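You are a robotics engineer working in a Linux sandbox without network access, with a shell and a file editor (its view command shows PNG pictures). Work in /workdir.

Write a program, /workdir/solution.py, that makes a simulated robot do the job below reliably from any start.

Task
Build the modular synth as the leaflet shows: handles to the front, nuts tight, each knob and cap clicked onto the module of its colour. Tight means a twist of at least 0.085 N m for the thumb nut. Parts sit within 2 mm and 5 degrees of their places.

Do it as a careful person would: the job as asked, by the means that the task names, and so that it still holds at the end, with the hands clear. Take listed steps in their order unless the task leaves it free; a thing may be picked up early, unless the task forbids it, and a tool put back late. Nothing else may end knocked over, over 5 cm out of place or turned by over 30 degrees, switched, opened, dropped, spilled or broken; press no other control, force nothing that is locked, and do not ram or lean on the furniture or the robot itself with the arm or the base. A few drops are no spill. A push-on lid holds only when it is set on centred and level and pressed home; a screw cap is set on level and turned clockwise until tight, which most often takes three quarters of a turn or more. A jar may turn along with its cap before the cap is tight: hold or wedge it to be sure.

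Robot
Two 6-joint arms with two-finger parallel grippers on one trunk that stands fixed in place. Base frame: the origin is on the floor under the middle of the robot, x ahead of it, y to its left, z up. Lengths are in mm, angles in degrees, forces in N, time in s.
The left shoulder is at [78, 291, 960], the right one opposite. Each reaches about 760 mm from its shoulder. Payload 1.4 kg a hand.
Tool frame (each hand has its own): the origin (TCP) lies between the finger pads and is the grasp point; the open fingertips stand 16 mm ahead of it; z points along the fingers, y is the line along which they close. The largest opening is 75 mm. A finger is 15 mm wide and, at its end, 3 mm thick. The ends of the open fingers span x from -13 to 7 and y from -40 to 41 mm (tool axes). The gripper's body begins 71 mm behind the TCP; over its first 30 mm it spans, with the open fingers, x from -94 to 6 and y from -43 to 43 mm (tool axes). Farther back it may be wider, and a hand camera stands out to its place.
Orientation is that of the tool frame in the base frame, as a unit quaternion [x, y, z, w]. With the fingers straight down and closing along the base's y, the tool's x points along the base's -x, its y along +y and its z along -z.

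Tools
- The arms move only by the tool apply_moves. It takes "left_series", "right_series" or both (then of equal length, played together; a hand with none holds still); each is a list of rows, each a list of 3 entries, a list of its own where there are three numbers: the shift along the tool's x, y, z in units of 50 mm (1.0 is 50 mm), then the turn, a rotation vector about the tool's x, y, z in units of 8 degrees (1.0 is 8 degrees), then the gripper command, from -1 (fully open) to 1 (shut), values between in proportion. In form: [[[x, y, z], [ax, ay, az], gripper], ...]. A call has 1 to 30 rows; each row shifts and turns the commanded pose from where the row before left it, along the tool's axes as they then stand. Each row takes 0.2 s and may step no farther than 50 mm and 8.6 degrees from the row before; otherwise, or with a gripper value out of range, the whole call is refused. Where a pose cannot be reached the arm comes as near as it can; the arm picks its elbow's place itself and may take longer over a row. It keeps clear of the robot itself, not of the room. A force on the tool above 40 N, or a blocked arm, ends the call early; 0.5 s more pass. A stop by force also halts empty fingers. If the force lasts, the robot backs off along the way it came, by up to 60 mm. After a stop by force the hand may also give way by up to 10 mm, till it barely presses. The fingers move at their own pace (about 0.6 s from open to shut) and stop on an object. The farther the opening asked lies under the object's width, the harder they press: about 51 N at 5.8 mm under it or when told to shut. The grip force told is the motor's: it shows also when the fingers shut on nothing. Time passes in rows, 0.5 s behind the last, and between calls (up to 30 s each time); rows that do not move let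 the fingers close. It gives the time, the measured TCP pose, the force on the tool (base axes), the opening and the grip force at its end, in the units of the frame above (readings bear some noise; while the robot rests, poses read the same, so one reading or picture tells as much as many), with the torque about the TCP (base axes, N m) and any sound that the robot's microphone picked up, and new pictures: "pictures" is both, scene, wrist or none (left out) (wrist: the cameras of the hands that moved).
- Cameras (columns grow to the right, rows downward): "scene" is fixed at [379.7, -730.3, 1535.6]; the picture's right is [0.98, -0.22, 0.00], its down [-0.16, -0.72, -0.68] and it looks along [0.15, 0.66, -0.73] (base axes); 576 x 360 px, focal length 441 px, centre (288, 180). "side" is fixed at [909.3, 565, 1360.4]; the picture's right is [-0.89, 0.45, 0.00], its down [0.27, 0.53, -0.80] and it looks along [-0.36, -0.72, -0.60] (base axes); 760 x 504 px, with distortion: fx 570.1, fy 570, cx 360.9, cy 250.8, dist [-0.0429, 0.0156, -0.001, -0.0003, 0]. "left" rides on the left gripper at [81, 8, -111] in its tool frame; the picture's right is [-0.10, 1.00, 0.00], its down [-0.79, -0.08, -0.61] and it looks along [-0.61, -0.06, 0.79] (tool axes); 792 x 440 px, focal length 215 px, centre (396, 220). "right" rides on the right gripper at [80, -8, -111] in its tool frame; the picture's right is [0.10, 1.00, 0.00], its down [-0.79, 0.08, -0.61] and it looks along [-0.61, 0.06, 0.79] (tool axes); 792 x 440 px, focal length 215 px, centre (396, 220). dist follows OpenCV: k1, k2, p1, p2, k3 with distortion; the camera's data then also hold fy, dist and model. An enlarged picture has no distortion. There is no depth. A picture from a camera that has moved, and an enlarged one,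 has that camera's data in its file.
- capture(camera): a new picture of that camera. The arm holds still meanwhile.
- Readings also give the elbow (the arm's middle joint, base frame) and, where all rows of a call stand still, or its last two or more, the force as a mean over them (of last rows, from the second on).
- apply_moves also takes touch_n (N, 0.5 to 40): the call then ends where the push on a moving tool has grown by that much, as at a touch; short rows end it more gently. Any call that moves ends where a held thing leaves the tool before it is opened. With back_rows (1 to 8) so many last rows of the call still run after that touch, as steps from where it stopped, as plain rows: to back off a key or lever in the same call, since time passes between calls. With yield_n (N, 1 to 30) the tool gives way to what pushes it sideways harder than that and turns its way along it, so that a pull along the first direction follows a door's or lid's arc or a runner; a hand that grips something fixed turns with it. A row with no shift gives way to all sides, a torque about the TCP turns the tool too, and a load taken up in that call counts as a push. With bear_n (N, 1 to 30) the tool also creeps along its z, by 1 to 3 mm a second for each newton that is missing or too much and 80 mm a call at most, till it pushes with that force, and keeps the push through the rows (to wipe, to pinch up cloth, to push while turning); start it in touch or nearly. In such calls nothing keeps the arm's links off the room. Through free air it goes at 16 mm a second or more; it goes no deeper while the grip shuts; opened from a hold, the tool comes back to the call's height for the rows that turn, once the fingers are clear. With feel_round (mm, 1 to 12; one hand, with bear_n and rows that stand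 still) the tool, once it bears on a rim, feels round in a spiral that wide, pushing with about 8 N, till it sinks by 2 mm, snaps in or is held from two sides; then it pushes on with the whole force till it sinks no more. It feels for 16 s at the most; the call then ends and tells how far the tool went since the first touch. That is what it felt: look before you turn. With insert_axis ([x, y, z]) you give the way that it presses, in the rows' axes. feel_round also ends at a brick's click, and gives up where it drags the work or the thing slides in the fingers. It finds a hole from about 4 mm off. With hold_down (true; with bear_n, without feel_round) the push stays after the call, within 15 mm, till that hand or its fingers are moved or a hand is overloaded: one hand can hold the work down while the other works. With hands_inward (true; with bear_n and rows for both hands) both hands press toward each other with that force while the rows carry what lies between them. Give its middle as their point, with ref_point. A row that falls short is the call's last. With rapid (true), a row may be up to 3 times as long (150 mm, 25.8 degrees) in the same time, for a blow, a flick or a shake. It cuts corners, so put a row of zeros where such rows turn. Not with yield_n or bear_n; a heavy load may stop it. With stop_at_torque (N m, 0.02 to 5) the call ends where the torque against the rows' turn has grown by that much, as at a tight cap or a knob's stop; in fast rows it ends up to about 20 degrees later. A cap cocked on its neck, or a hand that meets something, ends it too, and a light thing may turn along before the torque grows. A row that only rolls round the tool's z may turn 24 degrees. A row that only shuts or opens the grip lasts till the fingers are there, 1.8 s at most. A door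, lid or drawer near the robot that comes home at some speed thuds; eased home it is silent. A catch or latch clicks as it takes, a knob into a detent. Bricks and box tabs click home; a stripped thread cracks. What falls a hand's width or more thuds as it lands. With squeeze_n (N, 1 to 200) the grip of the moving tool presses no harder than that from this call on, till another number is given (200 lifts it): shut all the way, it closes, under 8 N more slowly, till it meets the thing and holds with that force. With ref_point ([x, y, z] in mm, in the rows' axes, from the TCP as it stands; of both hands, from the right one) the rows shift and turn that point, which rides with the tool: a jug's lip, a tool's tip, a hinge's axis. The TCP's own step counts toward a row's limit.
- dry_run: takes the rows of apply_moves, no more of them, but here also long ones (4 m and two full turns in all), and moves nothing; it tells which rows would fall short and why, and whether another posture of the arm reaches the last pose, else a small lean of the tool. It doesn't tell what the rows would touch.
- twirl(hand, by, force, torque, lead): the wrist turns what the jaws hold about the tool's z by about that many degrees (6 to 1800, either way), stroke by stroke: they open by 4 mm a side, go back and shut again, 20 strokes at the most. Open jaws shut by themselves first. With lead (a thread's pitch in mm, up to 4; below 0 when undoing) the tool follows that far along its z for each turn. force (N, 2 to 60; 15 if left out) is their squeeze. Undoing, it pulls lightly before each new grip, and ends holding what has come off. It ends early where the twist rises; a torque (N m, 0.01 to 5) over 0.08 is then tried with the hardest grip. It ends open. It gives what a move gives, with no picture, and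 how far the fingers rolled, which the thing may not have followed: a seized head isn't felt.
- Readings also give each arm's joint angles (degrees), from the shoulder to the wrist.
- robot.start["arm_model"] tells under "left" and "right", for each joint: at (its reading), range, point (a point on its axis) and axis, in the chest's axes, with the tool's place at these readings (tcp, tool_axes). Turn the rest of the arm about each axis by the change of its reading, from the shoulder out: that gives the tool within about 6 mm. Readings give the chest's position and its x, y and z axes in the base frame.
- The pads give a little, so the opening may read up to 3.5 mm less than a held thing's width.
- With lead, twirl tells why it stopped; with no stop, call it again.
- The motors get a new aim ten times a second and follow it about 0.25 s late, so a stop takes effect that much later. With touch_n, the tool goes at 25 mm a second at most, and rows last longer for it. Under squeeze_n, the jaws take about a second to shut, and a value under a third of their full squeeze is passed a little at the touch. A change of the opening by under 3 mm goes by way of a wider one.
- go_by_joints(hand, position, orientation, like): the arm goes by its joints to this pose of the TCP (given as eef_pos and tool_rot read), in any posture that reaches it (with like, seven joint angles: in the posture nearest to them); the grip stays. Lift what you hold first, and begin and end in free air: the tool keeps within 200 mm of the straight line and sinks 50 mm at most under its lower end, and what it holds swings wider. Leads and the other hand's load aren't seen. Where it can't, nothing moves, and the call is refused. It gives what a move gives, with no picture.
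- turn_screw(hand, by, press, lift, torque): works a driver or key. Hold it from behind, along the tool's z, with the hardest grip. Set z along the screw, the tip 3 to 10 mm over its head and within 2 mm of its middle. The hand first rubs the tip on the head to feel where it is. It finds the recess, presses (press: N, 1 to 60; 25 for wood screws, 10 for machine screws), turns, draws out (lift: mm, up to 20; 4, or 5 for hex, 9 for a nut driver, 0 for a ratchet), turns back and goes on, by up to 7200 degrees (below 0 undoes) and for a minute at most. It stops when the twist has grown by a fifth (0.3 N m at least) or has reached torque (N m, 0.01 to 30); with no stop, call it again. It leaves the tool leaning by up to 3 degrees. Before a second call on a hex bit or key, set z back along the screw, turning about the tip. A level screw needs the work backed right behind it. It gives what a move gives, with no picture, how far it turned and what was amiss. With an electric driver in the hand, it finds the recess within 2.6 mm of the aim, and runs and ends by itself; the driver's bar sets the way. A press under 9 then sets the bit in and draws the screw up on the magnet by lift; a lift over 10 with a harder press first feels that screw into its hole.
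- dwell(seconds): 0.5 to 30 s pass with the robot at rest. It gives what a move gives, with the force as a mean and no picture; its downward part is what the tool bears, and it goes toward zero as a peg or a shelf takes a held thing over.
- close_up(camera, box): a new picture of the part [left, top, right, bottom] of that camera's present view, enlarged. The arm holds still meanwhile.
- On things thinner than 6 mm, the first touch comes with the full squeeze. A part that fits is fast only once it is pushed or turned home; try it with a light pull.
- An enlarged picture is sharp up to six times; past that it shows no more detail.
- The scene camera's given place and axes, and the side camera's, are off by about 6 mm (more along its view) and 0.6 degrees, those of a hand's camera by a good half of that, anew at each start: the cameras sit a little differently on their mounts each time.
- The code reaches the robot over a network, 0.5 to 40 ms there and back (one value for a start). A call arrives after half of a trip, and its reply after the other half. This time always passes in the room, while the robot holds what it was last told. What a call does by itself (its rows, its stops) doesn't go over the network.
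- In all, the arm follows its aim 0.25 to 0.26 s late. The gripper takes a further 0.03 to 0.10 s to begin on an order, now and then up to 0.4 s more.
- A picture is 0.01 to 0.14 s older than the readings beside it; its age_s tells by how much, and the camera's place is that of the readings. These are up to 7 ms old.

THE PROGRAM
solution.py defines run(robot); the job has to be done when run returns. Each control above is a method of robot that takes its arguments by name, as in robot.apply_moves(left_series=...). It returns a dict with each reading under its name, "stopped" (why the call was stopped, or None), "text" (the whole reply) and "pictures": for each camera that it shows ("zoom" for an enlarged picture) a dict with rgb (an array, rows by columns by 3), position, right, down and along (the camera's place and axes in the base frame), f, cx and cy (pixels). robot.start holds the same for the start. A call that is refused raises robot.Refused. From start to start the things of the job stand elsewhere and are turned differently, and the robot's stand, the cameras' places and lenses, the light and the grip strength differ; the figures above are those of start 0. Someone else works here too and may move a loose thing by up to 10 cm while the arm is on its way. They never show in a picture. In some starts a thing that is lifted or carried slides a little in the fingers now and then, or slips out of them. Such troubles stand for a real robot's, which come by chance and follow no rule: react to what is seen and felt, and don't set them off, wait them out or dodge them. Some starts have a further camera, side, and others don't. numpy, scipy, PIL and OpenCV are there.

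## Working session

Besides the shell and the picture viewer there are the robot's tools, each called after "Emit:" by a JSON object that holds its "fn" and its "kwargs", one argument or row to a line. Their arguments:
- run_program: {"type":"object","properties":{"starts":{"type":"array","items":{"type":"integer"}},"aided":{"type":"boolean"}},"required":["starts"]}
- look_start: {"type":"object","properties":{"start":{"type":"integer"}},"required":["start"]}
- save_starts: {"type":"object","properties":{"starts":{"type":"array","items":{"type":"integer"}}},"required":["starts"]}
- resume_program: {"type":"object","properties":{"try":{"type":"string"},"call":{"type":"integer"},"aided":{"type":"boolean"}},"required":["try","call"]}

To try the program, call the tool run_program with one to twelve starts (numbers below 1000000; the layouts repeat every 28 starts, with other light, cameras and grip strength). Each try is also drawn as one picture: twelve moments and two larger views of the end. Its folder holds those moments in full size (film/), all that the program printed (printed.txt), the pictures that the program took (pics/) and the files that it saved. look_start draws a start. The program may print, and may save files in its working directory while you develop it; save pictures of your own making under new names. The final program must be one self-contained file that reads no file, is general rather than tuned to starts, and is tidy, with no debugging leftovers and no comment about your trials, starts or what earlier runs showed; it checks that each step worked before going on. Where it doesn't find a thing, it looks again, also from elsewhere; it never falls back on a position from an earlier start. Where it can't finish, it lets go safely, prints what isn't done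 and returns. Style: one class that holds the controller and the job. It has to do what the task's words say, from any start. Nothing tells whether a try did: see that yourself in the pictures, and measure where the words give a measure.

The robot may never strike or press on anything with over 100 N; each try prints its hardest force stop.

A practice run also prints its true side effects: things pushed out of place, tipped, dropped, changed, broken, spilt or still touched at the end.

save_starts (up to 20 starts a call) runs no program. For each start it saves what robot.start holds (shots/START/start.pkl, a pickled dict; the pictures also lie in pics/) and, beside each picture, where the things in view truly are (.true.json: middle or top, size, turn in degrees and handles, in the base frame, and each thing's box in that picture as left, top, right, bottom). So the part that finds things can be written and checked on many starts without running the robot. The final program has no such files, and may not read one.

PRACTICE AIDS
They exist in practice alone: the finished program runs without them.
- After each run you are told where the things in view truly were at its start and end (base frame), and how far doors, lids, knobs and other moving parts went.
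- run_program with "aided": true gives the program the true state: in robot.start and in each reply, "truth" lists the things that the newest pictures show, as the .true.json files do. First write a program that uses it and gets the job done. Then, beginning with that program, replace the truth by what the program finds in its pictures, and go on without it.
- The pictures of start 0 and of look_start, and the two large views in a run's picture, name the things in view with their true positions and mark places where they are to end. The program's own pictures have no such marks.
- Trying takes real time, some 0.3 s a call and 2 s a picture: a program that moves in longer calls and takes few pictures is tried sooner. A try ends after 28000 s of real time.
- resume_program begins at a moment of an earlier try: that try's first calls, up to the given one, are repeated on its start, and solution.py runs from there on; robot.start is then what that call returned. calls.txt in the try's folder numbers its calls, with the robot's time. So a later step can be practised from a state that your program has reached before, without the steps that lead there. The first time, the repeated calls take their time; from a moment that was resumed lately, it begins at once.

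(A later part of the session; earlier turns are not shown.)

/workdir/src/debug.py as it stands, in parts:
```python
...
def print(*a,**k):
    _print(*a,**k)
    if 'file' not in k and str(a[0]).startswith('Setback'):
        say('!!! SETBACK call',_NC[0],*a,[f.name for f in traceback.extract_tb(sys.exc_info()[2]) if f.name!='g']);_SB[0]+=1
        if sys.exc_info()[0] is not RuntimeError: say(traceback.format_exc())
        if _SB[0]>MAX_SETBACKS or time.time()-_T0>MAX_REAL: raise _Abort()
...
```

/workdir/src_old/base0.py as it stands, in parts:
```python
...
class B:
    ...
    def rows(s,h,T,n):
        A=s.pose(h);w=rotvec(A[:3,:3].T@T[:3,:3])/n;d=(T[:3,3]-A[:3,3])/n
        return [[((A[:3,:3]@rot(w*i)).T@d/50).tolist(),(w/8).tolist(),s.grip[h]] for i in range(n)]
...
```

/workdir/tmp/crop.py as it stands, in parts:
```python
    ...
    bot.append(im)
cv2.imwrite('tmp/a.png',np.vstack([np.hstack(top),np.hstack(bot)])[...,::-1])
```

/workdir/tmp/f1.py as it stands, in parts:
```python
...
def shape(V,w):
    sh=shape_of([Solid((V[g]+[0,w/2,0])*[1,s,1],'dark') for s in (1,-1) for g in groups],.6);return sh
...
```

Emit:
{"fn": "run_program", "kwargs": {
  "starts": [14,15,16,17,18,19,20,21,22,23,24,25]
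}}

```text
start 14: the program ran to its end; ended at 1541 s after 1481 calls; force stops 0; side effects: none; picture: runs/033_start14/film.png
truly, at the start (base frame, mm): synth case middle [553.0, -139.0, 770.0], turned -171.0 degrees; power board middle [365.0, -138.0, 747.0], turned 76.0 degrees; oscillator module middle [625.0, 176.0, 763.0], turned -69.0 degrees; filter module middle [605.0, -383.0, 763.0], turned -99.0 degrees; envelope module middle [532.0, 3.0, 763.0], turned -87.0 degrees; mixer module middle [621.0, -284.0, 763.0], turned -85.0 degrees; thumb nut middle [489.0, -309.0, 747.0], turned 117.0 degrees; thumb nut middle [408.0, 202.0, 747.0], turned 77.0 degrees; thumb nut middle [394.0, 39.0, 747.0], turned 55.0 degrees; thumb nut middle [423.0, 115.0, 747.0], turned 85.0 degrees; knob middle [489.0, -363.0, 748.0], turned -79.0 degrees; knob middle [428.0, -326.0, 748.0], turned -91.0 degrees; knob middle [381.0, -284.0, 748.0], turned 151.0 degrees; knob middle [382.0, 75.0, 748.0], turned -97.0 degrees; knob middle [451.0, 79.0, 748.0], turned -120.0 degrees; knob middle [467.0, -273.0, 748.0], turned 87.0 degrees
truly, at the end (base frame, mm): synth case middle [460.0, -68.0, 770.0], turned -176.0 degrees; power board middle [460.0, -67.0, 758.0], turned -176.0 degrees; oscillator module middle [535.0, -63.0, 790.0], turned -176.0 degrees; filter module middle [485.0, -66.0, 790.0], turned -176.0 degrees; envelope module middle [435.0, -70.0, 790.0], turned -176.0 degrees; mixer module middle [384.0, -73.0, 790.0], turned -176.0 degrees; thumb nut middle [540.0, -123.0, 801.0], turned 110.0 degrees; thumb nut middle [439.0, -131.0, 801.0], turned 20.0 degrees; thumb nut middle [388.0, -134.0, 801.0], turned 60.0 degrees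; thumb nut middle [490.0, -127.0, 801.0], turned 30.0 degrees; knob middle [537.0, -89.0, 804.0], turned -44.0 degrees; knob middle [535.0, -51.0, 804.0], turned -71.0 degrees; knob middle [487.0, -92.0, 804.0], turned -174.0 degrees; knob middle [484.0, -54.0, 804.0], turned -107.0 degrees; knob middle [434.0, -58.0, 804.0], turned -130.0 degrees; knob middle [437.0, -96.0, 804.0], turned 93.0 degrees
The synth is built.

start 15: the program ran to its end; ended at 1627 s after 1565 calls; force stops 0; side effects: none; picture: runs/033_start15/film.png
truly, at the start (base frame, mm): synth case middle [589.0, -56.0, 770.0], turned -93.0 degrees; power board middle [400.0, -74.0, 747.0], turned 114.0 degrees; oscillator module middle [567.0, 187.0, 763.0], turned 89.0 degrees; filter module middle [600.0, -343.0, 763.0], turned -85.0 degrees; envelope module middle [602.0, 107.0, 763.0], turned -86.0 degrees; mixer module middle [607.0, -264.0, 763.0], turned -89.0 degrees; thumb nut middle [506.0, -260.0, 747.0], turned 90.0 degrees; thumb nut middle [406.0, 244.0, 747.0], turned 62.0 degrees; thumb nut middle [432.0, 47.0, 747.0], turned 78.0 degrees; thumb nut middle [499.0, 118.0, 747.0], turned 104.0 degrees; knob middle [449.0, -279.0, 748.0], turned -80.0 degrees; knob middle [396.0, -212.0, 748.0], turned -116.0 degrees; knob middle [497.0, -217.0, 748.0], turned 95.0 degrees; knob middle [367.0, 109.0, 748.0], turned -89.0 degrees; knob middle [403.0, 113.0, 748.0], turned -99.0 degrees; knob middle [445.0, -191.0, 748.0], turned -93.0 degrees
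truly, at the end (base frame, mm): synth case middle [403.0, -41.0, 770.0], turned -98.0 degrees; power board middle [403.0, -41.0, 758.0], turned 82.0 degrees; oscillator module middle [415.0, 34.0, 790.0], turned -98.0 degrees; filter module middle [406.0, -17.0, 790.0], turned -98.0 degrees; envelope module middle [400.0, -67.0, 790.0], turned -98.0 degrees; mixer module middle [393.0, -117.0, 790.0], turned -98.0 degrees; thumb nut middle [453.0, -125.0, 801.0], turned 90.0 degrees; thumb nut middle [460.0, -75.0, 801.0], turned -8.0 degrees; thumb nut middle [475.0, 25.0, 801.0], turned 57.0 degrees; thumb nut middle [467.0, -25.0, 801.0], turned 54.0 degrees; knob middle [403.0, 35.0, 804.0], turned -28.0 degrees; knob middle [440.0, 30.0, 804.0], turned -94.0 degrees; knob middle [432.0, -20.0, 804.0], turned 117.0 degrees; knob middle [394.0, -15.0, 804.0], turned -98.0 degrees; knob middle [425.0, -70.0, 804.0], turned -122.0 degrees; knob middle [388.0, -65.0, 804.0], turned 4.0 degrees
Setback: the nut is not seen where it was expected.
The synth is built.

start 16: the program ran to its end; ended at 1776 s after 1631 calls; force stops 0; side effects: none; picture: runs/033_start16/film.png
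truly, at the start (base frame, mm): synth case middle [636.0, 80.0, 770.0], turned -84.0 degrees; power board middle [439.0, 75.0, 747.0], turned 51.0 degrees; oscillator module middle [675.0, 391.0, 763.0], turned -58.0 degrees; filter module middle [646.0, -184.0, 763.0], turned -88.0 degrees; envelope module middle [699.0, 258.0, 763.0], turned -89.0 degrees; mixer module middle [649.0, -111.0, 763.0], turned -92.0 degrees; thumb nut middle [393.0, -48.0, 747.0], turned 56.0 degrees; thumb nut middle [447.0, 367.0, 747.0], turned 100.0 degrees; thumb nut middle [546.0, 275.0, 747.0], turned 66.0 degrees; thumb nut middle [543.0, 327.0, 747.0], turned 111.0 degrees; knob middle [541.0, -193.0, 748.0], turned -119.0 degrees; knob middle [611.0, -265.0, 748.0], turned -165.0 degrees; knob middle [437.0, -82.0, 748.0], turned -58.0 degrees; knob middle [478.0, 192.0, 748.0], turned 39.0 degrees; knob middle [425.0, 190.0, 748.0], turned -76.0 degrees; knob middle [503.0, -44.0, 748.0], turned -74.0 degrees
truly, at the end (base frame, mm): synth case middle [451.0, 27.0, 770.0], turned -79.0 degrees; power board middle [451.0, 27.0, 758.0], turned -79.0 degrees; oscillator module middle [437.0, 102.0, 790.0], turned -79.0 degrees; filter module middle [446.0, 52.0, 790.0], turned -79.0 degrees; envelope module middle [456.0, 2.0, 790.0], turned -79.0 degrees; mixer module middle [465.0, -48.0, 790.0], turned -79.0 degrees; thumb nut middle [525.0, -36.0, 801.0], turned 18.0 degrees; thumb nut middle [516.0, 14.0, 801.0], turned 36.0 degrees; thumb nut middle [506.0, 64.0, 801.0], turned 2.0 degrees; thumb nut middle [497.0, 113.0, 801.0], turned 59.0 degrees; knob middle [463.0, 107.0, 804.0], turned -94.0 degrees; knob middle [425.0, 100.0, 804.0], turned -126.0 degrees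; knob middle [435.0, 50.0, 804.0], turned -47.0 degrees; knob middle [472.0, 57.0, 804.0], turned 19.0 degrees; knob middle [445.0, -1.0, 804.0], turned -95.0 degrees; knob middle [482.0, 7.0, 804.0], turned -62.0 degrees
The synth is built.

start 17: the program ran to its end; ended at 1538 s after 1434 calls; force stops 0; side effects: none; picture: runs/033_start17/film.png
truly, at the start (base frame, mm): synth case middle [544.0, 0.0, 770.0], turned -16.0 degrees; power board middle [343.0, -15.0, 747.0], turned 104.0 degrees; oscillator module middle [644.0, 259.0, 763.0], turned -104.0 degrees; filter module middle [585.0, -288.0, 763.0], turned -99.0 degrees; envelope module middle [569.0, 158.0, 763.0], turned -85.0 degrees; mixer module middle [605.0, -171.0, 763.0], turned -112.0 degrees; thumb nut middle [480.0, -268.0, 747.0], turned 131.0 degrees; thumb nut middle [470.0, 315.0, 747.0], turned 89.0 degrees; thumb nut middle [463.0, 185.0, 747.0], turned 31.0 degrees; thumb nut middle [358.0, 113.0, 747.0], turned 82.0 degrees; knob middle [334.0, -193.0, 748.0], turned -101.0 degrees; knob middle [502.0, -165.0, 748.0], turned -74.0 degrees; knob middle [420.0, -268.0, 748.0], turned -115.0 degrees; knob middle [445.0, 275.0, 748.0], turned -108.0 degrees; knob middle [425.0, 172.0, 748.0], turned -68.0 degrees; knob middle [464.0, -224.0, 748.0], turned -74.0 degrees
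truly, at the end (base frame, mm): synth case middle [432.0, 4.0, 770.0], turned -17.0 degrees; power board middle [432.0, 5.0, 758.0], turned -17.0 degrees; oscillator module middle [360.0, 27.0, 790.0], turned -17.0 degrees; filter module middle [408.0, 12.0, 790.0], turned -17.0 degrees; envelope module middle [456.0, -3.0, 790.0], turned -17.0 degrees; mixer module middle [506.0, -19.0, 790.0], turned -17.0 degrees; thumb nut middle [474.0, 55.0, 801.0], turned 147.0 degrees; thumb nut middle [523.0, 41.0, 801.0], turned 28.0 degrees; thumb nut middle [377.0, 85.0, 801.0], turned -15.0 degrees; thumb nut middle [426.0, 70.0, 801.0], turned 51.0 degrees; knob middle [356.0, 16.0, 804.0], turned -88.0 degrees; knob middle [367.0, 52.0, 804.0], turned -31.0 degrees; knob middle [416.0, 37.0, 804.0], turned -72.0 degrees; knob middle [405.0, 1.0, 804.0], turned -155.0 degrees; knob middle [464.0, 22.0, 804.0], turned -85.0 degrees; knob middle [453.0, -15.0, 804.0], turned -45.0 degrees
Setback: the red module is not seen where it was expected.
The synth is built.

start 18: the program ran to its end; ended at 1922 s after 1710 calls; force stops 0; side effects: none; picture: runs/033_start18/film.png
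truly, at the start (base frame, mm): synth case middle [656.0, -98.0, 770.0], turned -96.0 degrees; power board middle [463.0, -143.0, 747.0], turned 100.0 degrees; oscillator module middle [683.0, 163.0, 763.0], turned -67.0 degrees; filter module middle [654.0, -382.0, 763.0], turned -90.0 degrees; envelope module middle [670.0, 65.0, 763.0], turned -90.0 degrees; mixer module middle [651.0, -292.0, 763.0], turned -84.0 degrees; thumb nut middle [471.0, -280.0, 747.0], turned 91.0 degrees; thumb nut middle [473.0, 137.0, 747.0], turned 41.0 degrees; thumb nut middle [577.0, 154.0, 747.0], turned 96.0 degrees; thumb nut middle [502.0, -22.0, 747.0], turned 110.0 degrees; knob middle [553.0, -314.0, 748.0], turned -96.0 degrees; knob middle [533.0, -408.0, 748.0], turned -101.0 degrees; knob middle [459.0, -317.0, 748.0], turned -124.0 degrees; knob middle [493.0, 40.0, 748.0], turned -70.0 degrees; knob middle [549.0, 83.0, 748.0], turned -160.0 degrees; knob middle [548.0, -259.0, 748.0], turned -82.0 degrees
truly, at the end (base frame, mm): synth case middle [502.0, -108.0, 770.0], turned -101.0 degrees; power board middle [502.0, -109.0, 758.0], turned -101.0 degrees; oscillator module middle [516.0, -33.0, 790.0], turned -100.0 degrees; filter module middle [507.0, -84.0, 790.0], turned -101.0 degrees; envelope module middle [498.0, -134.0, 790.0], turned -101.0 degrees; mixer module middle [487.0, -184.0, 790.0], turned -100.0 degrees; thumb nut middle [548.0, -195.0, 801.0], turned 52.0 degrees; thumb nut middle [566.0, -95.0, 801.0], turned -14.0 degrees; thumb nut middle [557.0, -145.0, 801.0], turned 75.0 degrees; thumb nut middle [576.0, -45.0, 801.0], turned 43.0 degrees; knob middle [505.0, -31.0, 804.0], turned -62.0 degrees; knob middle [542.0, -38.0,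 804.0], turned -52.0 degrees; knob middle [532.0, -89.0, 804.0], turned -105.0 degrees; knob middle [495.0, -82.0, 804.0], turned -97.0 degrees; knob middle [486.0, -132.0, 804.0], turned 175.0 degrees; knob middle [523.0, -139.0, 804.0], turned -152.0 degrees
Setback: the hand doesn't get to the case.
The synth is built.

start 19: the program ran to its end; ended at 1475 s after 1422 calls; force stops 0; side effects: none; picture: runs/033_start19/film.png
truly, at the start (base frame, mm): synth case middle [530.0, 47.0, 770.0], turned -89.0 degrees; power board middle [336.0, -10.0, 747.0], turned -139.0 degrees; oscillator module middle [645.0, 311.0, 763.0], turned -86.0 degrees; filter module middle [538.0, -219.0, 763.0], turned -87.0 degrees; envelope module middle [539.0, 226.0, 763.0], turned -82.0 degrees; mixer module middle [533.0, -132.0, 763.0], turned 74.0 degrees; thumb nut middle [340.0, -139.0, 747.0], turned -9.0 degrees; thumb nut middle [288.0, 330.0, 747.0], turned 124.0 degrees; thumb nut middle [314.0, 200.0, 747.0], turned 84.0 degrees; thumb nut middle [296.0, 121.0, 747.0], turned 83.0 degrees; knob middle [378.0, -161.0, 748.0], turned -122.0 degrees; knob middle [386.0, -205.0, 748.0], turned -71.0 degrees; knob middle [306.0, -165.0, 748.0], turned -99.0 degrees; knob middle [434.0, 256.0, 748.0], turned 63.0 degrees; knob middle [367.0, 179.0, 748.0], turned -109.0 degrees; knob middle [415.0, -118.0, 748.0], turned -106.0 degrees
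truly, at the end (base frame, mm): synth case middle [418.0, 25.0, 770.0], turned -83.0 degrees; oscillator module middle [410.0, 102.0, 790.0], turned -84.0 degrees; filter module middle [416.0, 51.0, 790.0], turned -83.0 degrees; envelope module middle [421.0, 0.0, 790.0], turned -84.0 degrees; mixer module middle [428.0, -50.0, 790.0], turned -84.0 degrees; thumb nut middle [488.0, -43.0, 801.0], turned -54.0 degrees; thumb nut middle [482.0, 7.0, 801.0], turned -3.0 degrees; thumb nut middle [476.0, 58.0, 801.0], turned 84.0 degrees; thumb nut middle [470.0, 108.0, 801.0], turned 89.0 degrees; knob middle [398.0, 100.0, 804.0], turned -86.0 degrees; knob middle [436.0, 105.0, 804.0], turned -36.0 degrees; knob middle [404.0, 49.0, 804.0], turned -108.0 degrees; knob middle [442.0, 54.0, 804.0], turned 24.0 degrees; knob middle [409.0, -2.0, 804.0], turned -133.0 degrees; knob middle [446.0, 2.0, 804.0], turned -115.0 degrees; slider cap middle [450.0, -36.0, 803.0], turned -84.0 degrees
Setback: the blue module is not seen where it was expected.
The synth is built.

start 20: the program ran to its end; ended at 1618 s after 1503 calls; force stops 0; side effects: none; picture: runs/033_start20/film.png
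truly, at the start (base frame, mm): synth case middle [620.0, -30.0, 770.0], turned -88.0 degrees; power board middle [462.0, -15.0, 747.0], turned 96.0 degrees; oscillator module middle [661.0, 297.0, 763.0], turned -114.0 degrees; filter module middle [667.0, -281.0, 763.0], turned -103.0 degrees; envelope module middle [592.0, 150.0, 763.0], turned -98.0 degrees; mixer module middle [649.0, -196.0, 763.0], turned -85.0 degrees; thumb nut middle [404.0, -152.0, 747.0], turned 91.0 degrees; thumb nut middle [385.0, 130.0, 747.0], turned 70.0 degrees; thumb nut middle [458.0, 165.0, 747.0], turned 91.0 degrees; thumb nut middle [531.0, 212.0, 747.0], turned 80.0 degrees; knob middle [547.0, -201.0, 748.0], turned -146.0 degrees; knob middle [444.0, -173.0, 748.0], turned -149.0 degrees; knob middle [493.0, -231.0, 748.0], turned -95.0 degrees; knob middle [545.0, 301.0, 748.0], turned -83.0 degrees; knob middle [494.0, 130.0, 748.0], turned -116.0 degrees; knob middle [389.0, -107.0, 748.0], turned -105.0 degrees
truly, at the end (base frame, mm): synth case middle [448.0, -31.0, 770.0], turned -95.0 degrees; power board middle [447.0, -32.0, 758.0], turned 85.0 degrees; oscillator module middle [454.0, 44.0, 790.0], turned -95.0 degrees; filter module middle [450.0, -6.0, 790.0], turned -95.0 degrees; envelope module middle [445.0, -57.0, 790.0], turned -95.0 degrees; mixer module middle [441.0, -107.0, 790.0], turned -95.0 degrees; thumb nut middle [502.0, -112.0, 801.0], turned 69.0 degrees; thumb nut middle [507.0, -62.0, 801.0], turned 90.0 degrees; thumb nut middle [511.0, -11.0, 801.0], turned 40.0 degrees; thumb nut middle [515.0, 39.0, 801.0], turned 28.0 degrees; knob middle [480.0, 42.0, 804.0], turned -122.0 degrees; knob middle [442.0, 45.0, 804.0], turned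 176.0 degrees; knob middle [476.0, -8.0, 804.0], turned -70.0 degrees; knob middle [438.0, -5.0, 804.0], turned -118.0 degrees; knob middle [433.0, -56.0, 804.0], turned -136.0 degrees; knob middle [471.0, -59.0, 804.0], turned -110.0 degrees
Setback: the nut is not seen where it was expected.
The synth is built.

start 21: the program ran to its end; ended at 1612 s after 1467 calls; force stops 0; side effects: none; picture: runs/033_start21/film.png
truly, at the start (base frame, mm): synth case middle [594.0, 42.0, 770.0], turned -90.0 degrees; power board middle [397.0, 64.0, 747.0], turned 120.0 degrees; oscillator module middle [536.0, 298.0, 763.0], turned -85.0 degrees; filter module middle [594.0, -258.0, 763.0], turned -89.0 degrees; envelope module middle [557.0, 203.0, 763.0], turned -93.0 degrees; mixer module middle [536.0, -158.0, 763.0], turned 112.0 degrees; thumb nut middle [351.0, -117.0, 747.0], turned 71.0 degrees; thumb nut middle [452.0, 376.0, 747.0], turned 58.0 degrees; thumb nut middle [351.0, 182.0, 747.0], turned 86.0 degrees; thumb nut middle [438.0, 253.0, 747.0], turned 107.0 degrees; knob middle [366.0, -52.0, 748.0], turned -68.0 degrees; knob middle [475.0, -248.0, 748.0], turned -107.0 degrees; knob middle [344.0, -186.0, 748.0], turned -84.0 degrees; knob middle [357.0, 227.0, 748.0], turned -105.0 degrees; knob middle [433.0, 209.0, 748.0], turned -74.0 degrees; knob middle [398.0, -120.0, 748.0], turned -59.0 degrees
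truly, at the end (base frame, mm): synth case middle [441.0, 45.0, 770.0], turned -85.0 degrees; power board middle [442.0, 45.0, 758.0], turned 95.0 degrees; oscillator module middle [435.0, 120.0, 790.0], turned -85.0 degrees; filter module middle [439.0, 70.0, 790.0], turned -84.0 degrees; envelope module middle [443.0, 19.0, 790.0], turned -85.0 degrees; mixer module middle [449.0, -31.0, 790.0], turned -85.0 degrees; thumb nut middle [509.0, -25.0, 801.0], turned 45.0 degrees; thumb nut middle [495.0, 127.0, 801.0], turned -9.0 degrees; thumb nut middle [505.0, 26.0, 801.0], turned 26.0 degrees; thumb nut middle [500.0, 76.0, 801.0], turned 51.0 degrees; knob middle [460.0, 123.0, 804.0], turned -48.0 degrees; knob middle [423.0, 119.0, 804.0], turned -72.0 degrees; knob middle [428.0, 69.0, 804.0], turned -65.0 degrees; knob middle [465.0, 73.0, 804.0], turned -115.0 degrees; knob middle [469.0, 22.0, 804.0], turned -99.0 degrees; knob middle [431.0, 18.0, 804.0], turned -54.0 degrees
The synth is built.

start 22: the program ran to its end; ended at 1612 s after 1454 calls; force stops 0; side effects: none; picture: runs/033_start22/film.png
truly, at the start (base frame, mm): synth case middle [627.0, 15.0, 770.0], turned -94.0 degrees; power board middle [441.0, 55.0, 747.0], turned -70.0 degrees; oscillator module middle [671.0, 296.0, 763.0], turned -77.0 degrees; filter module middle [588.0, -244.0, 763.0], turned -84.0 degrees; envelope module middle [618.0, 184.0, 763.0], turned -91.0 degrees; mixer module middle [608.0, -154.0, 763.0], turned -89.0 degrees; thumb nut middle [462.0, -87.0, 747.0], turned 94.0 degrees; thumb nut middle [443.0, 319.0, 747.0], turned 118.0 degrees; thumb nut middle [538.0, 251.0, 747.0], turned -68.0 degrees; thumb nut middle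 [551.0, 309.0, 747.0], turned 78.0 degrees; knob middle [394.0, -77.0, 748.0], turned -69.0 degrees; knob middle [384.0, -168.0, 748.0], turned -96.0 degrees; knob middle [444.0, -233.0, 748.0], turned -88.0 degrees; knob middle [467.0, 261.0, 748.0], turned -73.0 degrees; knob middle [453.0, 181.0, 748.0], turned 92.0 degrees; knob middle [499.0, -114.0, 748.0], turned -64.0 degrees
truly, at the end (base frame, mm): synth case middle [442.0, 15.0, 770.0], turned -100.0 degrees; power board middle [442.0, 15.0, 758.0], turned -100.0 degrees; oscillator module middle [455.0, 89.0, 790.0], turned -100.0 degrees; filter module middle [446.0, 39.0, 790.0], turned -100.0 degrees; envelope module middle [438.0, -10.0, 790.0], turned -100.0 degrees; mixer module middle [429.0, -60.0, 790.0], turned -100.0 degrees; thumb nut middle [488.0, -71.0, 801.0], turned 54.0 degrees; thumb nut middle [498.0, -21.0, 801.0], turned 47.0 degrees; thumb nut middle [516.0, 79.0, 801.0], turned -121.0 degrees; thumb nut middle [507.0, 29.0, 801.0], turned 24.0 degrees; knob middle [480.0, 85.0, 804.0], turned -50.0 degrees; knob middle [443.0, 91.0, 804.0], turned -62.0 degrees; knob middle [434.0, 42.0, 804.0], turned -53.0 degrees; knob middle [471.0, 35.0, 804.0], turned -99.0 degrees; knob middle [426.0, -8.0, 804.0], turned 66.0 degrees; knob middle [463.0, -15.0, 804.0], turned -46.0 degrees
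Setback: something lies where the yellow knob was to be set down.
The synth is built.

start 23: the program ran to its end; ended at 1607 s after 1471 calls; force stops 0; side effects: none; picture: runs/033_start23/film.png
truly, at the start (base frame, mm): synth case middle [654.0, 25.0, 770.0], turned -94.0 degrees; power board middle [476.0, 16.0, 747.0], turned -74.0 degrees; oscillator module middle [636.0, 313.0, 763.0], turned -98.0 degrees; filter module middle [685.0, -238.0, 763.0], turned -78.0 degrees; envelope module middle [665.0, 218.0, 763.0], turned -89.0 degrees; mixer module middle [606.0, -145.0, 763.0], turned -91.0 degrees; thumb nut middle [386.0, -41.0, 747.0], turned 80.0 degrees; thumb nut middle [425.0, 275.0, 747.0], turned 94.0 degrees; thumb nut middle [522.0, 192.0, 747.0], turned 88.0 degrees; thumb nut middle [398.0, 182.0, 747.0], turned -82.0 degrees; knob middle [403.0, -78.0, 748.0], turned -84.0 degrees; knob middle [568.0, -270.0, 748.0], turned -96.0 degrees; knob middle [379.0, -199.0, 748.0], turned -97.0 degrees; knob middle [513.0, 231.0, 748.0], turned -44.0 degrees; knob middle [454.0, 215.0, 748.0], turned -65.0 degrees; knob middle [451.0, -107.0, 748.0], turned 110.0 degrees
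truly, at the end (base frame, mm): synth case middle [434.0, 32.0, 770.0], turned -89.0 degrees; power board middle [434.0, 32.0, 758.0], turned 91.0 degrees; oscillator module middle [433.0, 108.0, 790.0], turned -90.0 degrees; filter module middle [433.0, 57.0, 790.0], turned -89.0 degrees; envelope module middle [433.0, 6.0, 790.0], turned -89.0 degrees; mixer module middle [434.0, -44.0, 790.0], turned -89.0 degrees; thumb nut middle [496.0, -44.0, 801.0], turned 40.0 degrees; thumb nut middle [495.0, 58.0, 801.0], turned 32.0 degrees; thumb nut middle [494.0, 109.0, 801.0], turned 43.0 degrees; thumb nut middle [495.0, 7.0, 801.0], turned -123.0 degrees; knob middle [459.0, 108.0, 804.0], turned -69.0 degrees; knob middle [421.0, 108.0, 804.0], turned -51.0 degrees; knob middle [421.0, 56.0, 804.0], turned -66.0 degrees; knob middle [459.0, 57.0, 804.0], turned -59.0 degrees; knob middle [459.0, 6.0, 804.0], turned -109.0 degrees; knob middle [421.0, 6.0, 804.0], turned 126.0 degrees
The synth is built.

start 24: the program ran to its end; ended at 1658 s after 1561 calls; force stops 0; side effects: none; picture: runs/033_start24/film.png
truly, at the start (base frame, mm): synth case middle [567.0, 31.0, 770.0], turned -87.0 degrees; power board middle [408.0, 12.0, 747.0], turned -121.0 degrees; oscillator module middle [594.0, 331.0, 763.0], turned -122.0 degrees; filter module middle [567.0, -249.0, 763.0], turned -102.0 degrees; envelope module middle [588.0, 206.0, 763.0], turned -103.0 degrees; mixer module middle [573.0, -145.0, 763.0], turned -89.0 degrees; thumb nut middle [354.0, -104.0, 747.0], turned 84.0 degrees; thumb nut middle [439.0, 364.0, 747.0], turned 82.0 degrees; thumb nut middle [333.0, 161.0, 747.0], turned 102.0 degrees; thumb nut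 middle [462.0, 148.0, 747.0], turned 62.0 degrees; knob middle [464.0, -127.0, 748.0], turned -106.0 degrees; knob middle [441.0, -270.0, 748.0], turned -60.0 degrees; knob middle [361.0, -192.0, 748.0], turned -107.0 degrees; knob middle [428.0, 273.0, 748.0], turned -81.0 degrees; knob middle [455.0, 206.0, 748.0], turned -55.0 degrees; knob middle [417.0, -174.0, 748.0], turned 113.0 degrees
truly, at the end (base frame, mm): synth case middle [438.0, 23.0, 770.0], turned -81.0 degrees; power board middle [439.0, 23.0, 758.0], turned 99.0 degrees; oscillator module middle [427.0, 99.0, 790.0], turned -82.0 degrees; filter module middle [434.0, 49.0, 790.0], turned -81.0 degrees; envelope module middle [443.0, -1.0, 790.0], turned -81.0 degrees; mixer module middle [450.0, -52.0, 790.0], turned -81.0 degrees; thumb nut middle [510.0, -43.0, 801.0], turned 90.0 degrees; thumb nut middle [487.0, 108.0, 801.0], turned 17.0 degrees; thumb nut middle [503.0, 7.0, 801.0], turned 68.0 degrees; thumb nut middle [495.0, 58.0, 801.0], turned 38.0 degrees; knob middle [453.0, 103.0, 804.0], turned -98.0 degrees; knob middle [415.0, 97.0, 804.0], turned 69.0 degrees; knob middle [423.0, 47.0, 804.0], turned -83.0 degrees; knob middle [460.0, 53.0, 804.0], turned -103.0 degrees; knob middle [431.0, -3.0, 804.0], turned -77.0 degrees; knob middle [469.0, 3.0, 804.0], turned 137.0 degrees
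The synth is built.

start 25: the program ran to its end; ended at 1666 s after 1552 calls; force stops 0; side effects: none; picture: runs/033_start25/film.png
truly, at the start (base frame, mm): synth case middle [632.0, -114.0, 770.0], turned -94.0 degrees; power board middle [497.0, -119.0, 747.0], turned -100.0 degrees; oscillator module middle [678.0, 194.0, 763.0], turned -108.0 degrees; filter module middle [694.0, -396.0, 763.0], turned -86.0 degrees; envelope module middle [642.0, 73.0, 763.0], turned -114.0 degrees; mixer module middle [635.0, -298.0, 763.0], turned -112.0 degrees; thumb nut middle [408.0, -222.0, 747.0], turned -12.0 degrees; thumb nut middle [552.0, 224.0, 747.0], turned 118.0 degrees; thumb nut middle [411.0, -78.0, 747.0], turned 49.0 degrees; thumb nut middle [379.0, -5.0, 747.0], turned 89.0 degrees; knob middle [567.0, -379.0, 748.0], turned -92.0 degrees; knob middle [492.0, -406.0, 748.0], turned -63.0 degrees; knob middle [388.0, -331.0, 748.0], turned -97.0 degrees; knob middle [408.0, 62.0, 748.0], turned -116.0 degrees; knob middle [417.0, -7.0, 748.0], turned -105.0 degrees; knob middle [529.0, -272.0, 748.0], turned -138.0 degrees
truly, at the end (base frame, mm): synth case middle [456.0, -36.0, 770.0], turned -101.0 degrees; power board middle [457.0, -36.0, 758.0], turned -101.0 degrees; oscillator module middle [471.0, 38.0, 790.0], turned -101.0 degrees; filter module middle [462.0, -12.0, 790.0], turned -101.0 degrees; envelope module middle [452.0, -62.0, 790.0], turned -101.0 degrees; mixer module middle [442.0, -111.0, 790.0], turned -101.0 degrees; thumb nut middle [502.0, -122.0, 801.0], turned -39.0 degrees; thumb nut middle [531.0, 27.0, 801.0], turned 60.0 degrees; thumb nut middle [521.0, -23.0, 801.0], turned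 51.0 degrees; thumb nut middle [511.0, -73.0, 801.0], turned 83.0 degrees; knob middle [496.0, 33.0, 804.0], turned -44.0 degrees; knob middle [459.0, 41.0, 804.0], turned -150.0 degrees; knob middle [487.0, -17.0, 804.0], turned -48.0 degrees; knob middle [450.0, -9.0, 804.0], turned -127.0 degrees; knob middle [440.0, -59.0, 804.0], turned -119.0 degrees; knob middle [477.0, -67.0, 804.0], turned -104.0 degrees
The synth is built.
```

```bash
cd /workdir && ls runs/033_start19 runs/033_start19/film && ls runs/033_start19/pics | wc -l && ls runs/033_start19/pics | tail -5 && tail -5 runs/033_start19/calls.txt | cut -c1-300; for s in 14 15 16 17 18 19 20 21 22 23 24 25; do echo -n "$s: "; grep -o -i -E "snap|pop|thud|crack|click" runs/033_start$s/calls.txt | sort | uniq -c | tr '\n' ' '; echo; done
```

```text
runs/033_start19:
calls.txt
film
film.png
pics
printed.txt
solution.py

runs/033_start19/film:
00_0s.png
01_49s.png
02_93s.png
03_155s.png
04_221s.png
05_348s.png
06_484s.png
07_708s.png
08_834s.png
09_1035s.png
10_1210s.png
11_1475s.png
1612
992_zoom.png
994_zoom.json
994_zoom.png
997_zoom.json
997_zoom.png
1418 1465.7 s apply_moves
1419 1466.6 s apply_moves
1420 1468.3 s apply_moves
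1421 1469.6 s apply_moves
1422 1475.3 s apply_moves
14: 
15: 
16: 
17: 
18: 
19: 
20: 
21: 
22: 
23: 
24: 
25: 
```

View /workdir/runs/033_start19/film.png

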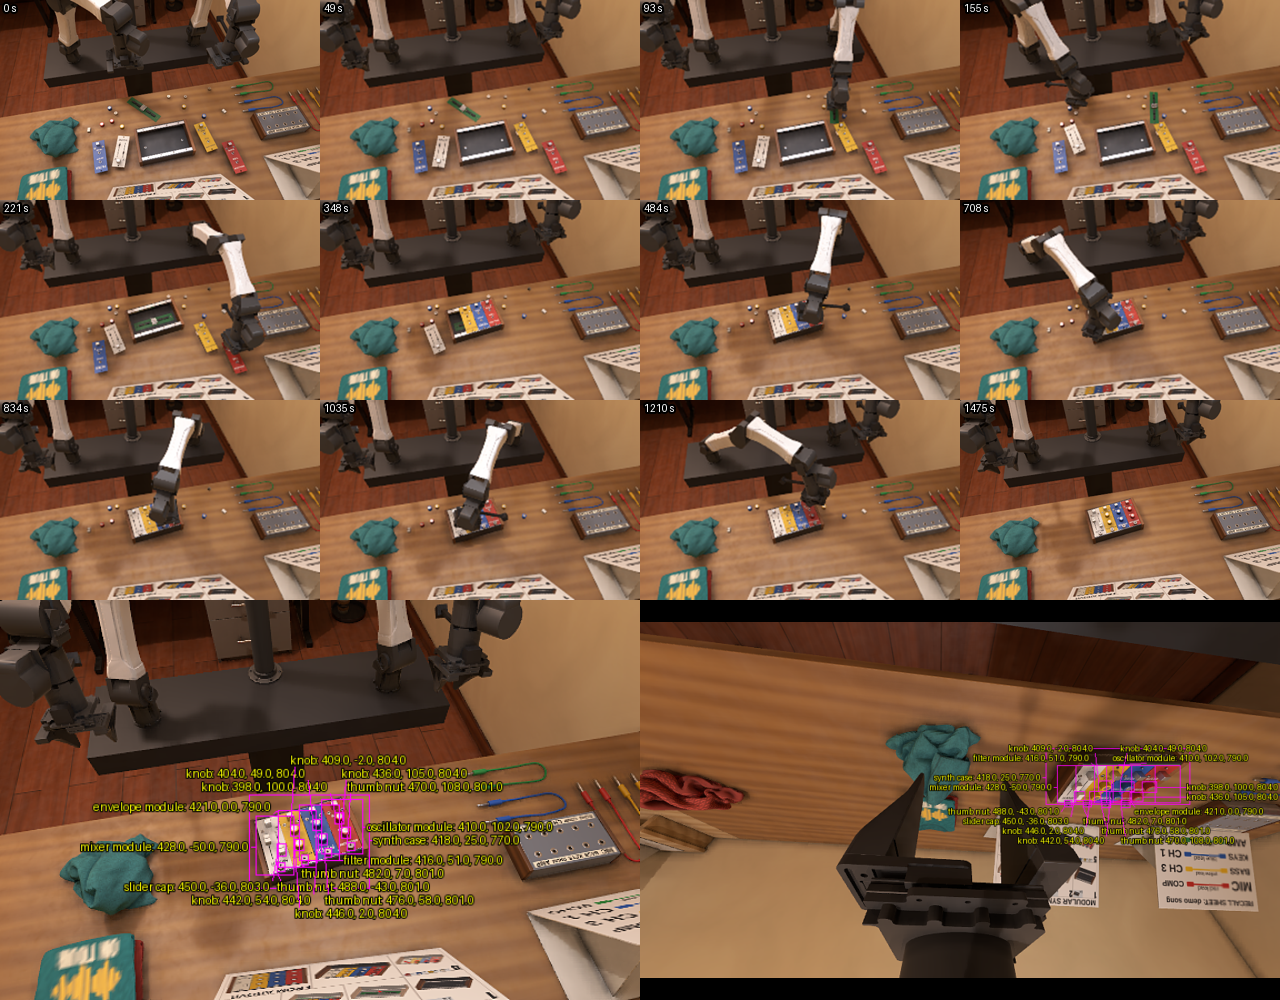

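```bash
cd /workdir && cat > tmp/ends.py <<'EOF'
import sys,glob,cv2,numpy as np
run=sys.argv[1]
tiles=[]
for d in sorted(glob.glob(f'runs/{run}_start*'),key=lambda d:int(d.split('start')[1])):
    f=sorted(glob.glob(d+'/film/*.png'))
    a=cv2.imread(f[-1]); b=cv2.imread(f[0])
    h=cv2.cvtColor(a,cv2.COLOR_BGR2HSV).astype(int)
    blue=(abs(h[...,0]-112)<12)&(h[...,1]>90)&(abs(a.astype(int)-b).sum(2)>60)
    s=cv2.GaussianBlur(blue.astype(np.float32),(0,0),8)
    y,x=np.unravel_index(s.argmax(),s.shape)
    r=int(a.shape[1]*0.14)
    p=cv2.copyMakeBorder(a,r,r,r,r,cv2.BORDER_CONSTANT)
    t=cv2.resize(p[y+r//4:y+2*r-r//4,x:x+2*r],(480,360),interpolation=cv2.INTER_CUBIC)
    cv2.putText(t,d.split('start')[1],(5,25),0,0.9,(255,255,255),2)
    tiles.append(t)
print(a.shape)
while len(tiles)%4: tiles.append(0*tiles[0])
cv2.imwrite('tmp/a.png',np.vstack([np.hstack(tiles[k:k+4]) for k in range(0,len(tiles),4)]))
EOF
python tmp/ends.py 033
```

```text
(400, 640, 3)
```

View /workdir/tmp/a.png

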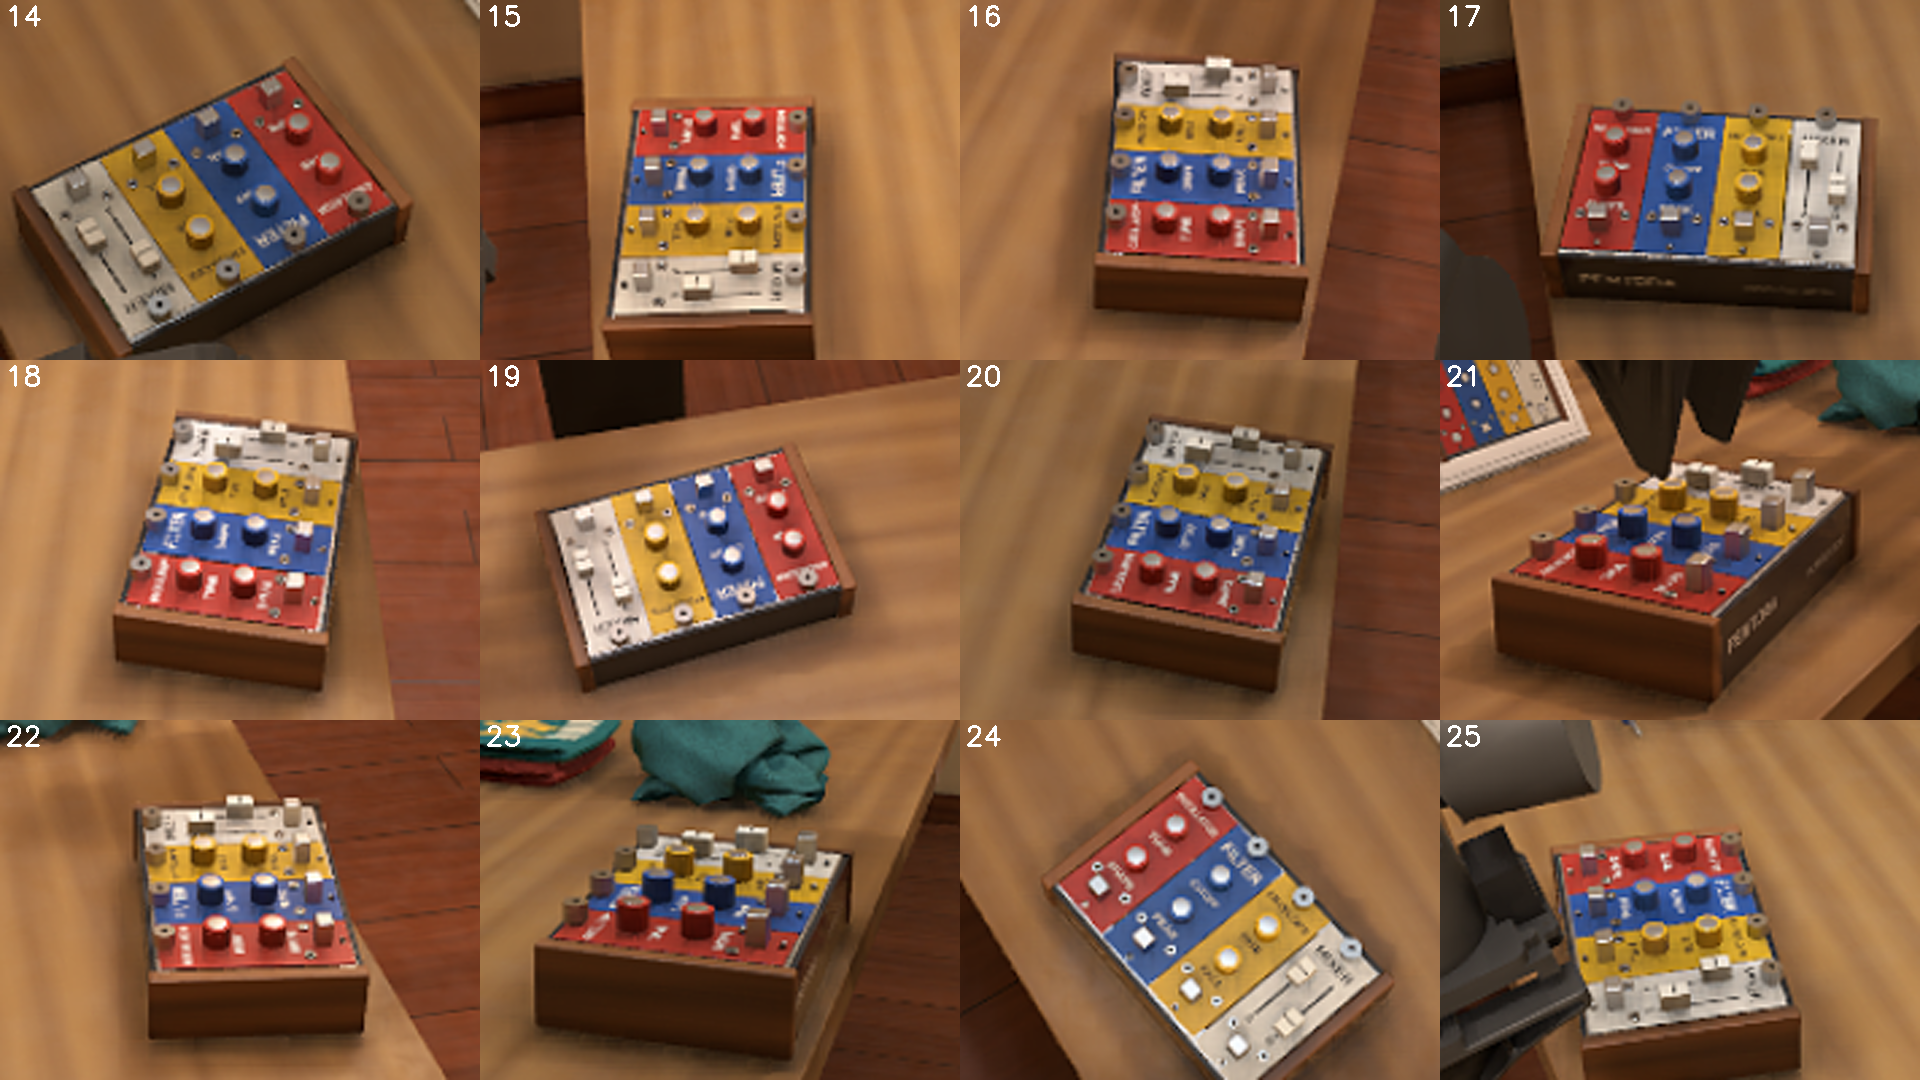

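```bash
cd /workdir && cat > tmp/seats033.py <<'EOF'
import numpy as np
D={14:((460,-68,-176),[(460,-67),(535,-63),(485,-66),(435,-70),(384,-73),(540,-123),(439,-131),(388,-134),(490,-127),(537,-89),(535,-51),(487,-92),(484,-54),(434,-58),(437,-96)]),
15:((403,-41,-98),[(403,-41),(415,34),(406,-17),(400,-67),(393,-117),(453,-125),(460,-75),(475,25),(467,-25),(403,35),(440,30),(432,-20),(394,-15),(425,-70),(388,-65)]),
16:((451,27,-79),[(451,27),(437,102),(446,52),(456,2),(465,-48),(525,-36),(516,14),(506,64),(497,113),(463,107),(425,100),(435,50),(472,57),(445,-1),(482,7)]),
17:((432,4,-17),[(432,5),(360,27),(408,12),(456,-3),(506,-19),(474,55),(523,41),(377,85),(426,70),(356,16),(367,52),(416,37),(405,1),(464,22),(453,-15)]),
18:((502,-108,-101),[(502,-109),(516,-33),(507,-84),(498,-134),(487,-184),(548,-195),(566,-95),(557,-145),(576,-45),(505,-31),(542,-38),(532,-89),(495,-82),(486,-132),(523,-139)]),
19:((418,25,-83),[(410,102),(416,51),(421,0),(428,-50),(488,-43),(482,7),(476,58),(470,108),(398,100),(436,105),(404,49),(442,54),(409,-2),(446,2),(450,-36)]),
20:((448,-31,-95),[(447,-32),(454,44),(450,-6),(445,-57),(441,-107),(502,-112),(507,-62),(511,-11),(515,39),(480,42),(442,45),(476,-8),(438,-5),(433,-56),(471,-59)]),
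21:((441,45,-85),[(442,45),(435,120),(439,70),(443,19),(449,-31),(509,-25),(495,127),(505,26),(500,76),(460,123),(423,119),(428,69),(465,73),(469,22),(431,18)]),
22:((442,15,-100),[(442,15),(455,89),(446,39),(438,-10),(429,-60),(488,-71),(498,-21),(516,79),(507,29),(480,85),(443,91),(434,42),(471,35),(426,-8),(463,-15)]),
23:((434,32,-89),[(434,32),(433,108),(433,57),(433,6),(434,-44),(496,-44),(495,58),(494,109),(495,7),(459,108),(421,108),(421,56),(459,57),(459,6),(421,6)]),
24:((438,23,-81),[(439,23),(427,99),(434,49),(443,-1),(450,-52),(510,-43),(487,108),(503,7),(495,58),(453,103),(415,97),(423,47),(460,53),(431,-3),(469,3)]),
25:((456,-36,-101),[(457,-36),(471,38),(462,-12),(452,-62),(442,-111),(502,-122),(531,27),(521,-23),(511,-73),(496,33),(459,41),(487,-17),(450,-9),(440,-59),(477,-67)])}
ys=[76.3,25.43,-25.43,-76.3]
S=np.array([(0,0)]+[(0,y) for y in ys]+[(61.25,y) for y in ys]+[(x,y) for y in ys[:3] for x in (26,-12)]+[(24,-65.3),(-8,-87.3)])
for s,((x,y,t),P) in D.items():
    a=np.radians(t+90);R=np.array([[np.cos(a),-np.sin(a)],[np.sin(a),np.cos(a)]])
    L=(np.array(P)-[x,y])@R
    print(s,'worst offset from seat (mm, from rounded truth): %.1f'%np.linalg.norm(L[:,None]-S,axis=2).min(1).max())
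EOF
python tmp/seats033.py; for s in 15 17 18 19 20 22; do echo -n "$s: "; grep capture runs/033_start$s/calls.txt | tr '\n' ';'; echo; done; ls runs/033_start15/pics | grep -v zoom | grep png | tr '\n' ' '
```

```text
14 worst offset from seat (mm, from rounded truth): 1.2
15 worst offset from seat (mm, from rounded truth): 1.8
16 worst offset from seat (mm, from rounded truth): 1.2
17 worst offset from seat (mm, from rounded truth): 1.3
18 worst offset from seat (mm, from rounded truth): 1.5
19 worst offset from seat (mm, from rounded truth): 1.9
20 worst offset from seat (mm, from rounded truth): 1.4
21 worst offset from seat (mm, from rounded truth): 1.4
22 worst offset from seat (mm, from rounded truth): 1.3
23 worst offset from seat (mm, from rounded truth): 1.8
24 worst offset from seat (mm, from rounded truth): 1.7
25 worst offset from seat (mm, from rounded truth): 1.5
15: 18 23.9 s capture;55 37.9 s capture;80 53.6 s capture;91 59.4 s capture;715 701.6 s capture;
17: 18 23.9 s capture;52 36.7 s capture;76 49.4 s capture;100 55.9 s capture;279 214.1 s capture;
18: 18 21.2 s capture;46 36.8 s capture;77 54.1 s capture;116 63.6 s capture;575 489.1 s capture;
19: 18 23.3 s capture;57 36.8 s capture;91 52.9 s capture;104 59.5 s capture;360 263.2 s capture;
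20: 18 22.0 s capture;43 32.9 s capture;65 48.7 s capture;98 59.0 s capture;482 394.2 s capture;
22: 18 22.7 s capture;44 35.8 s capture;74 53.1 s capture;97 60.3 s capture;182 154.9 s capture;
000_left.png 000_right.png 000_scene.png 000_side.png 021_right.png 061_right.png 088_left.png 100_left.png 763_right.png 
```

```bash
cd /workdir && cat > tmp/setb.py <<'EOF'
import sys,glob,cv2,numpy as np,os
run=sys.argv[1];rows=[]
for s in sys.argv[2:]:
    s,_,k=s.partition(':');k=int(k or -1)
    f=sorted(glob.glob(f'runs/{run}_start{s}/pics/*.png'),key=lambda p:int(os.path.basename(p).split('_')[0]))
    i=[n for n,p in enumerate(f) if 'zoom' not in p][k]
    t=[]
    for j in (i-8,i-4,i-1,i):
        a=cv2.resize(cv2.imread(f[j]),(495,275));cv2.putText(a,s+' '+os.path.basename(f[j]),(5,20),0,0.6,(255,255,255),2);t.append(a)
    rows.append(np.hstack(t))
cv2.imwrite('tmp/a.png',np.vstack(rows))
EOF
python tmp/setb.py 033 15 17 18 19 20 22
```

```text
(no output)
```

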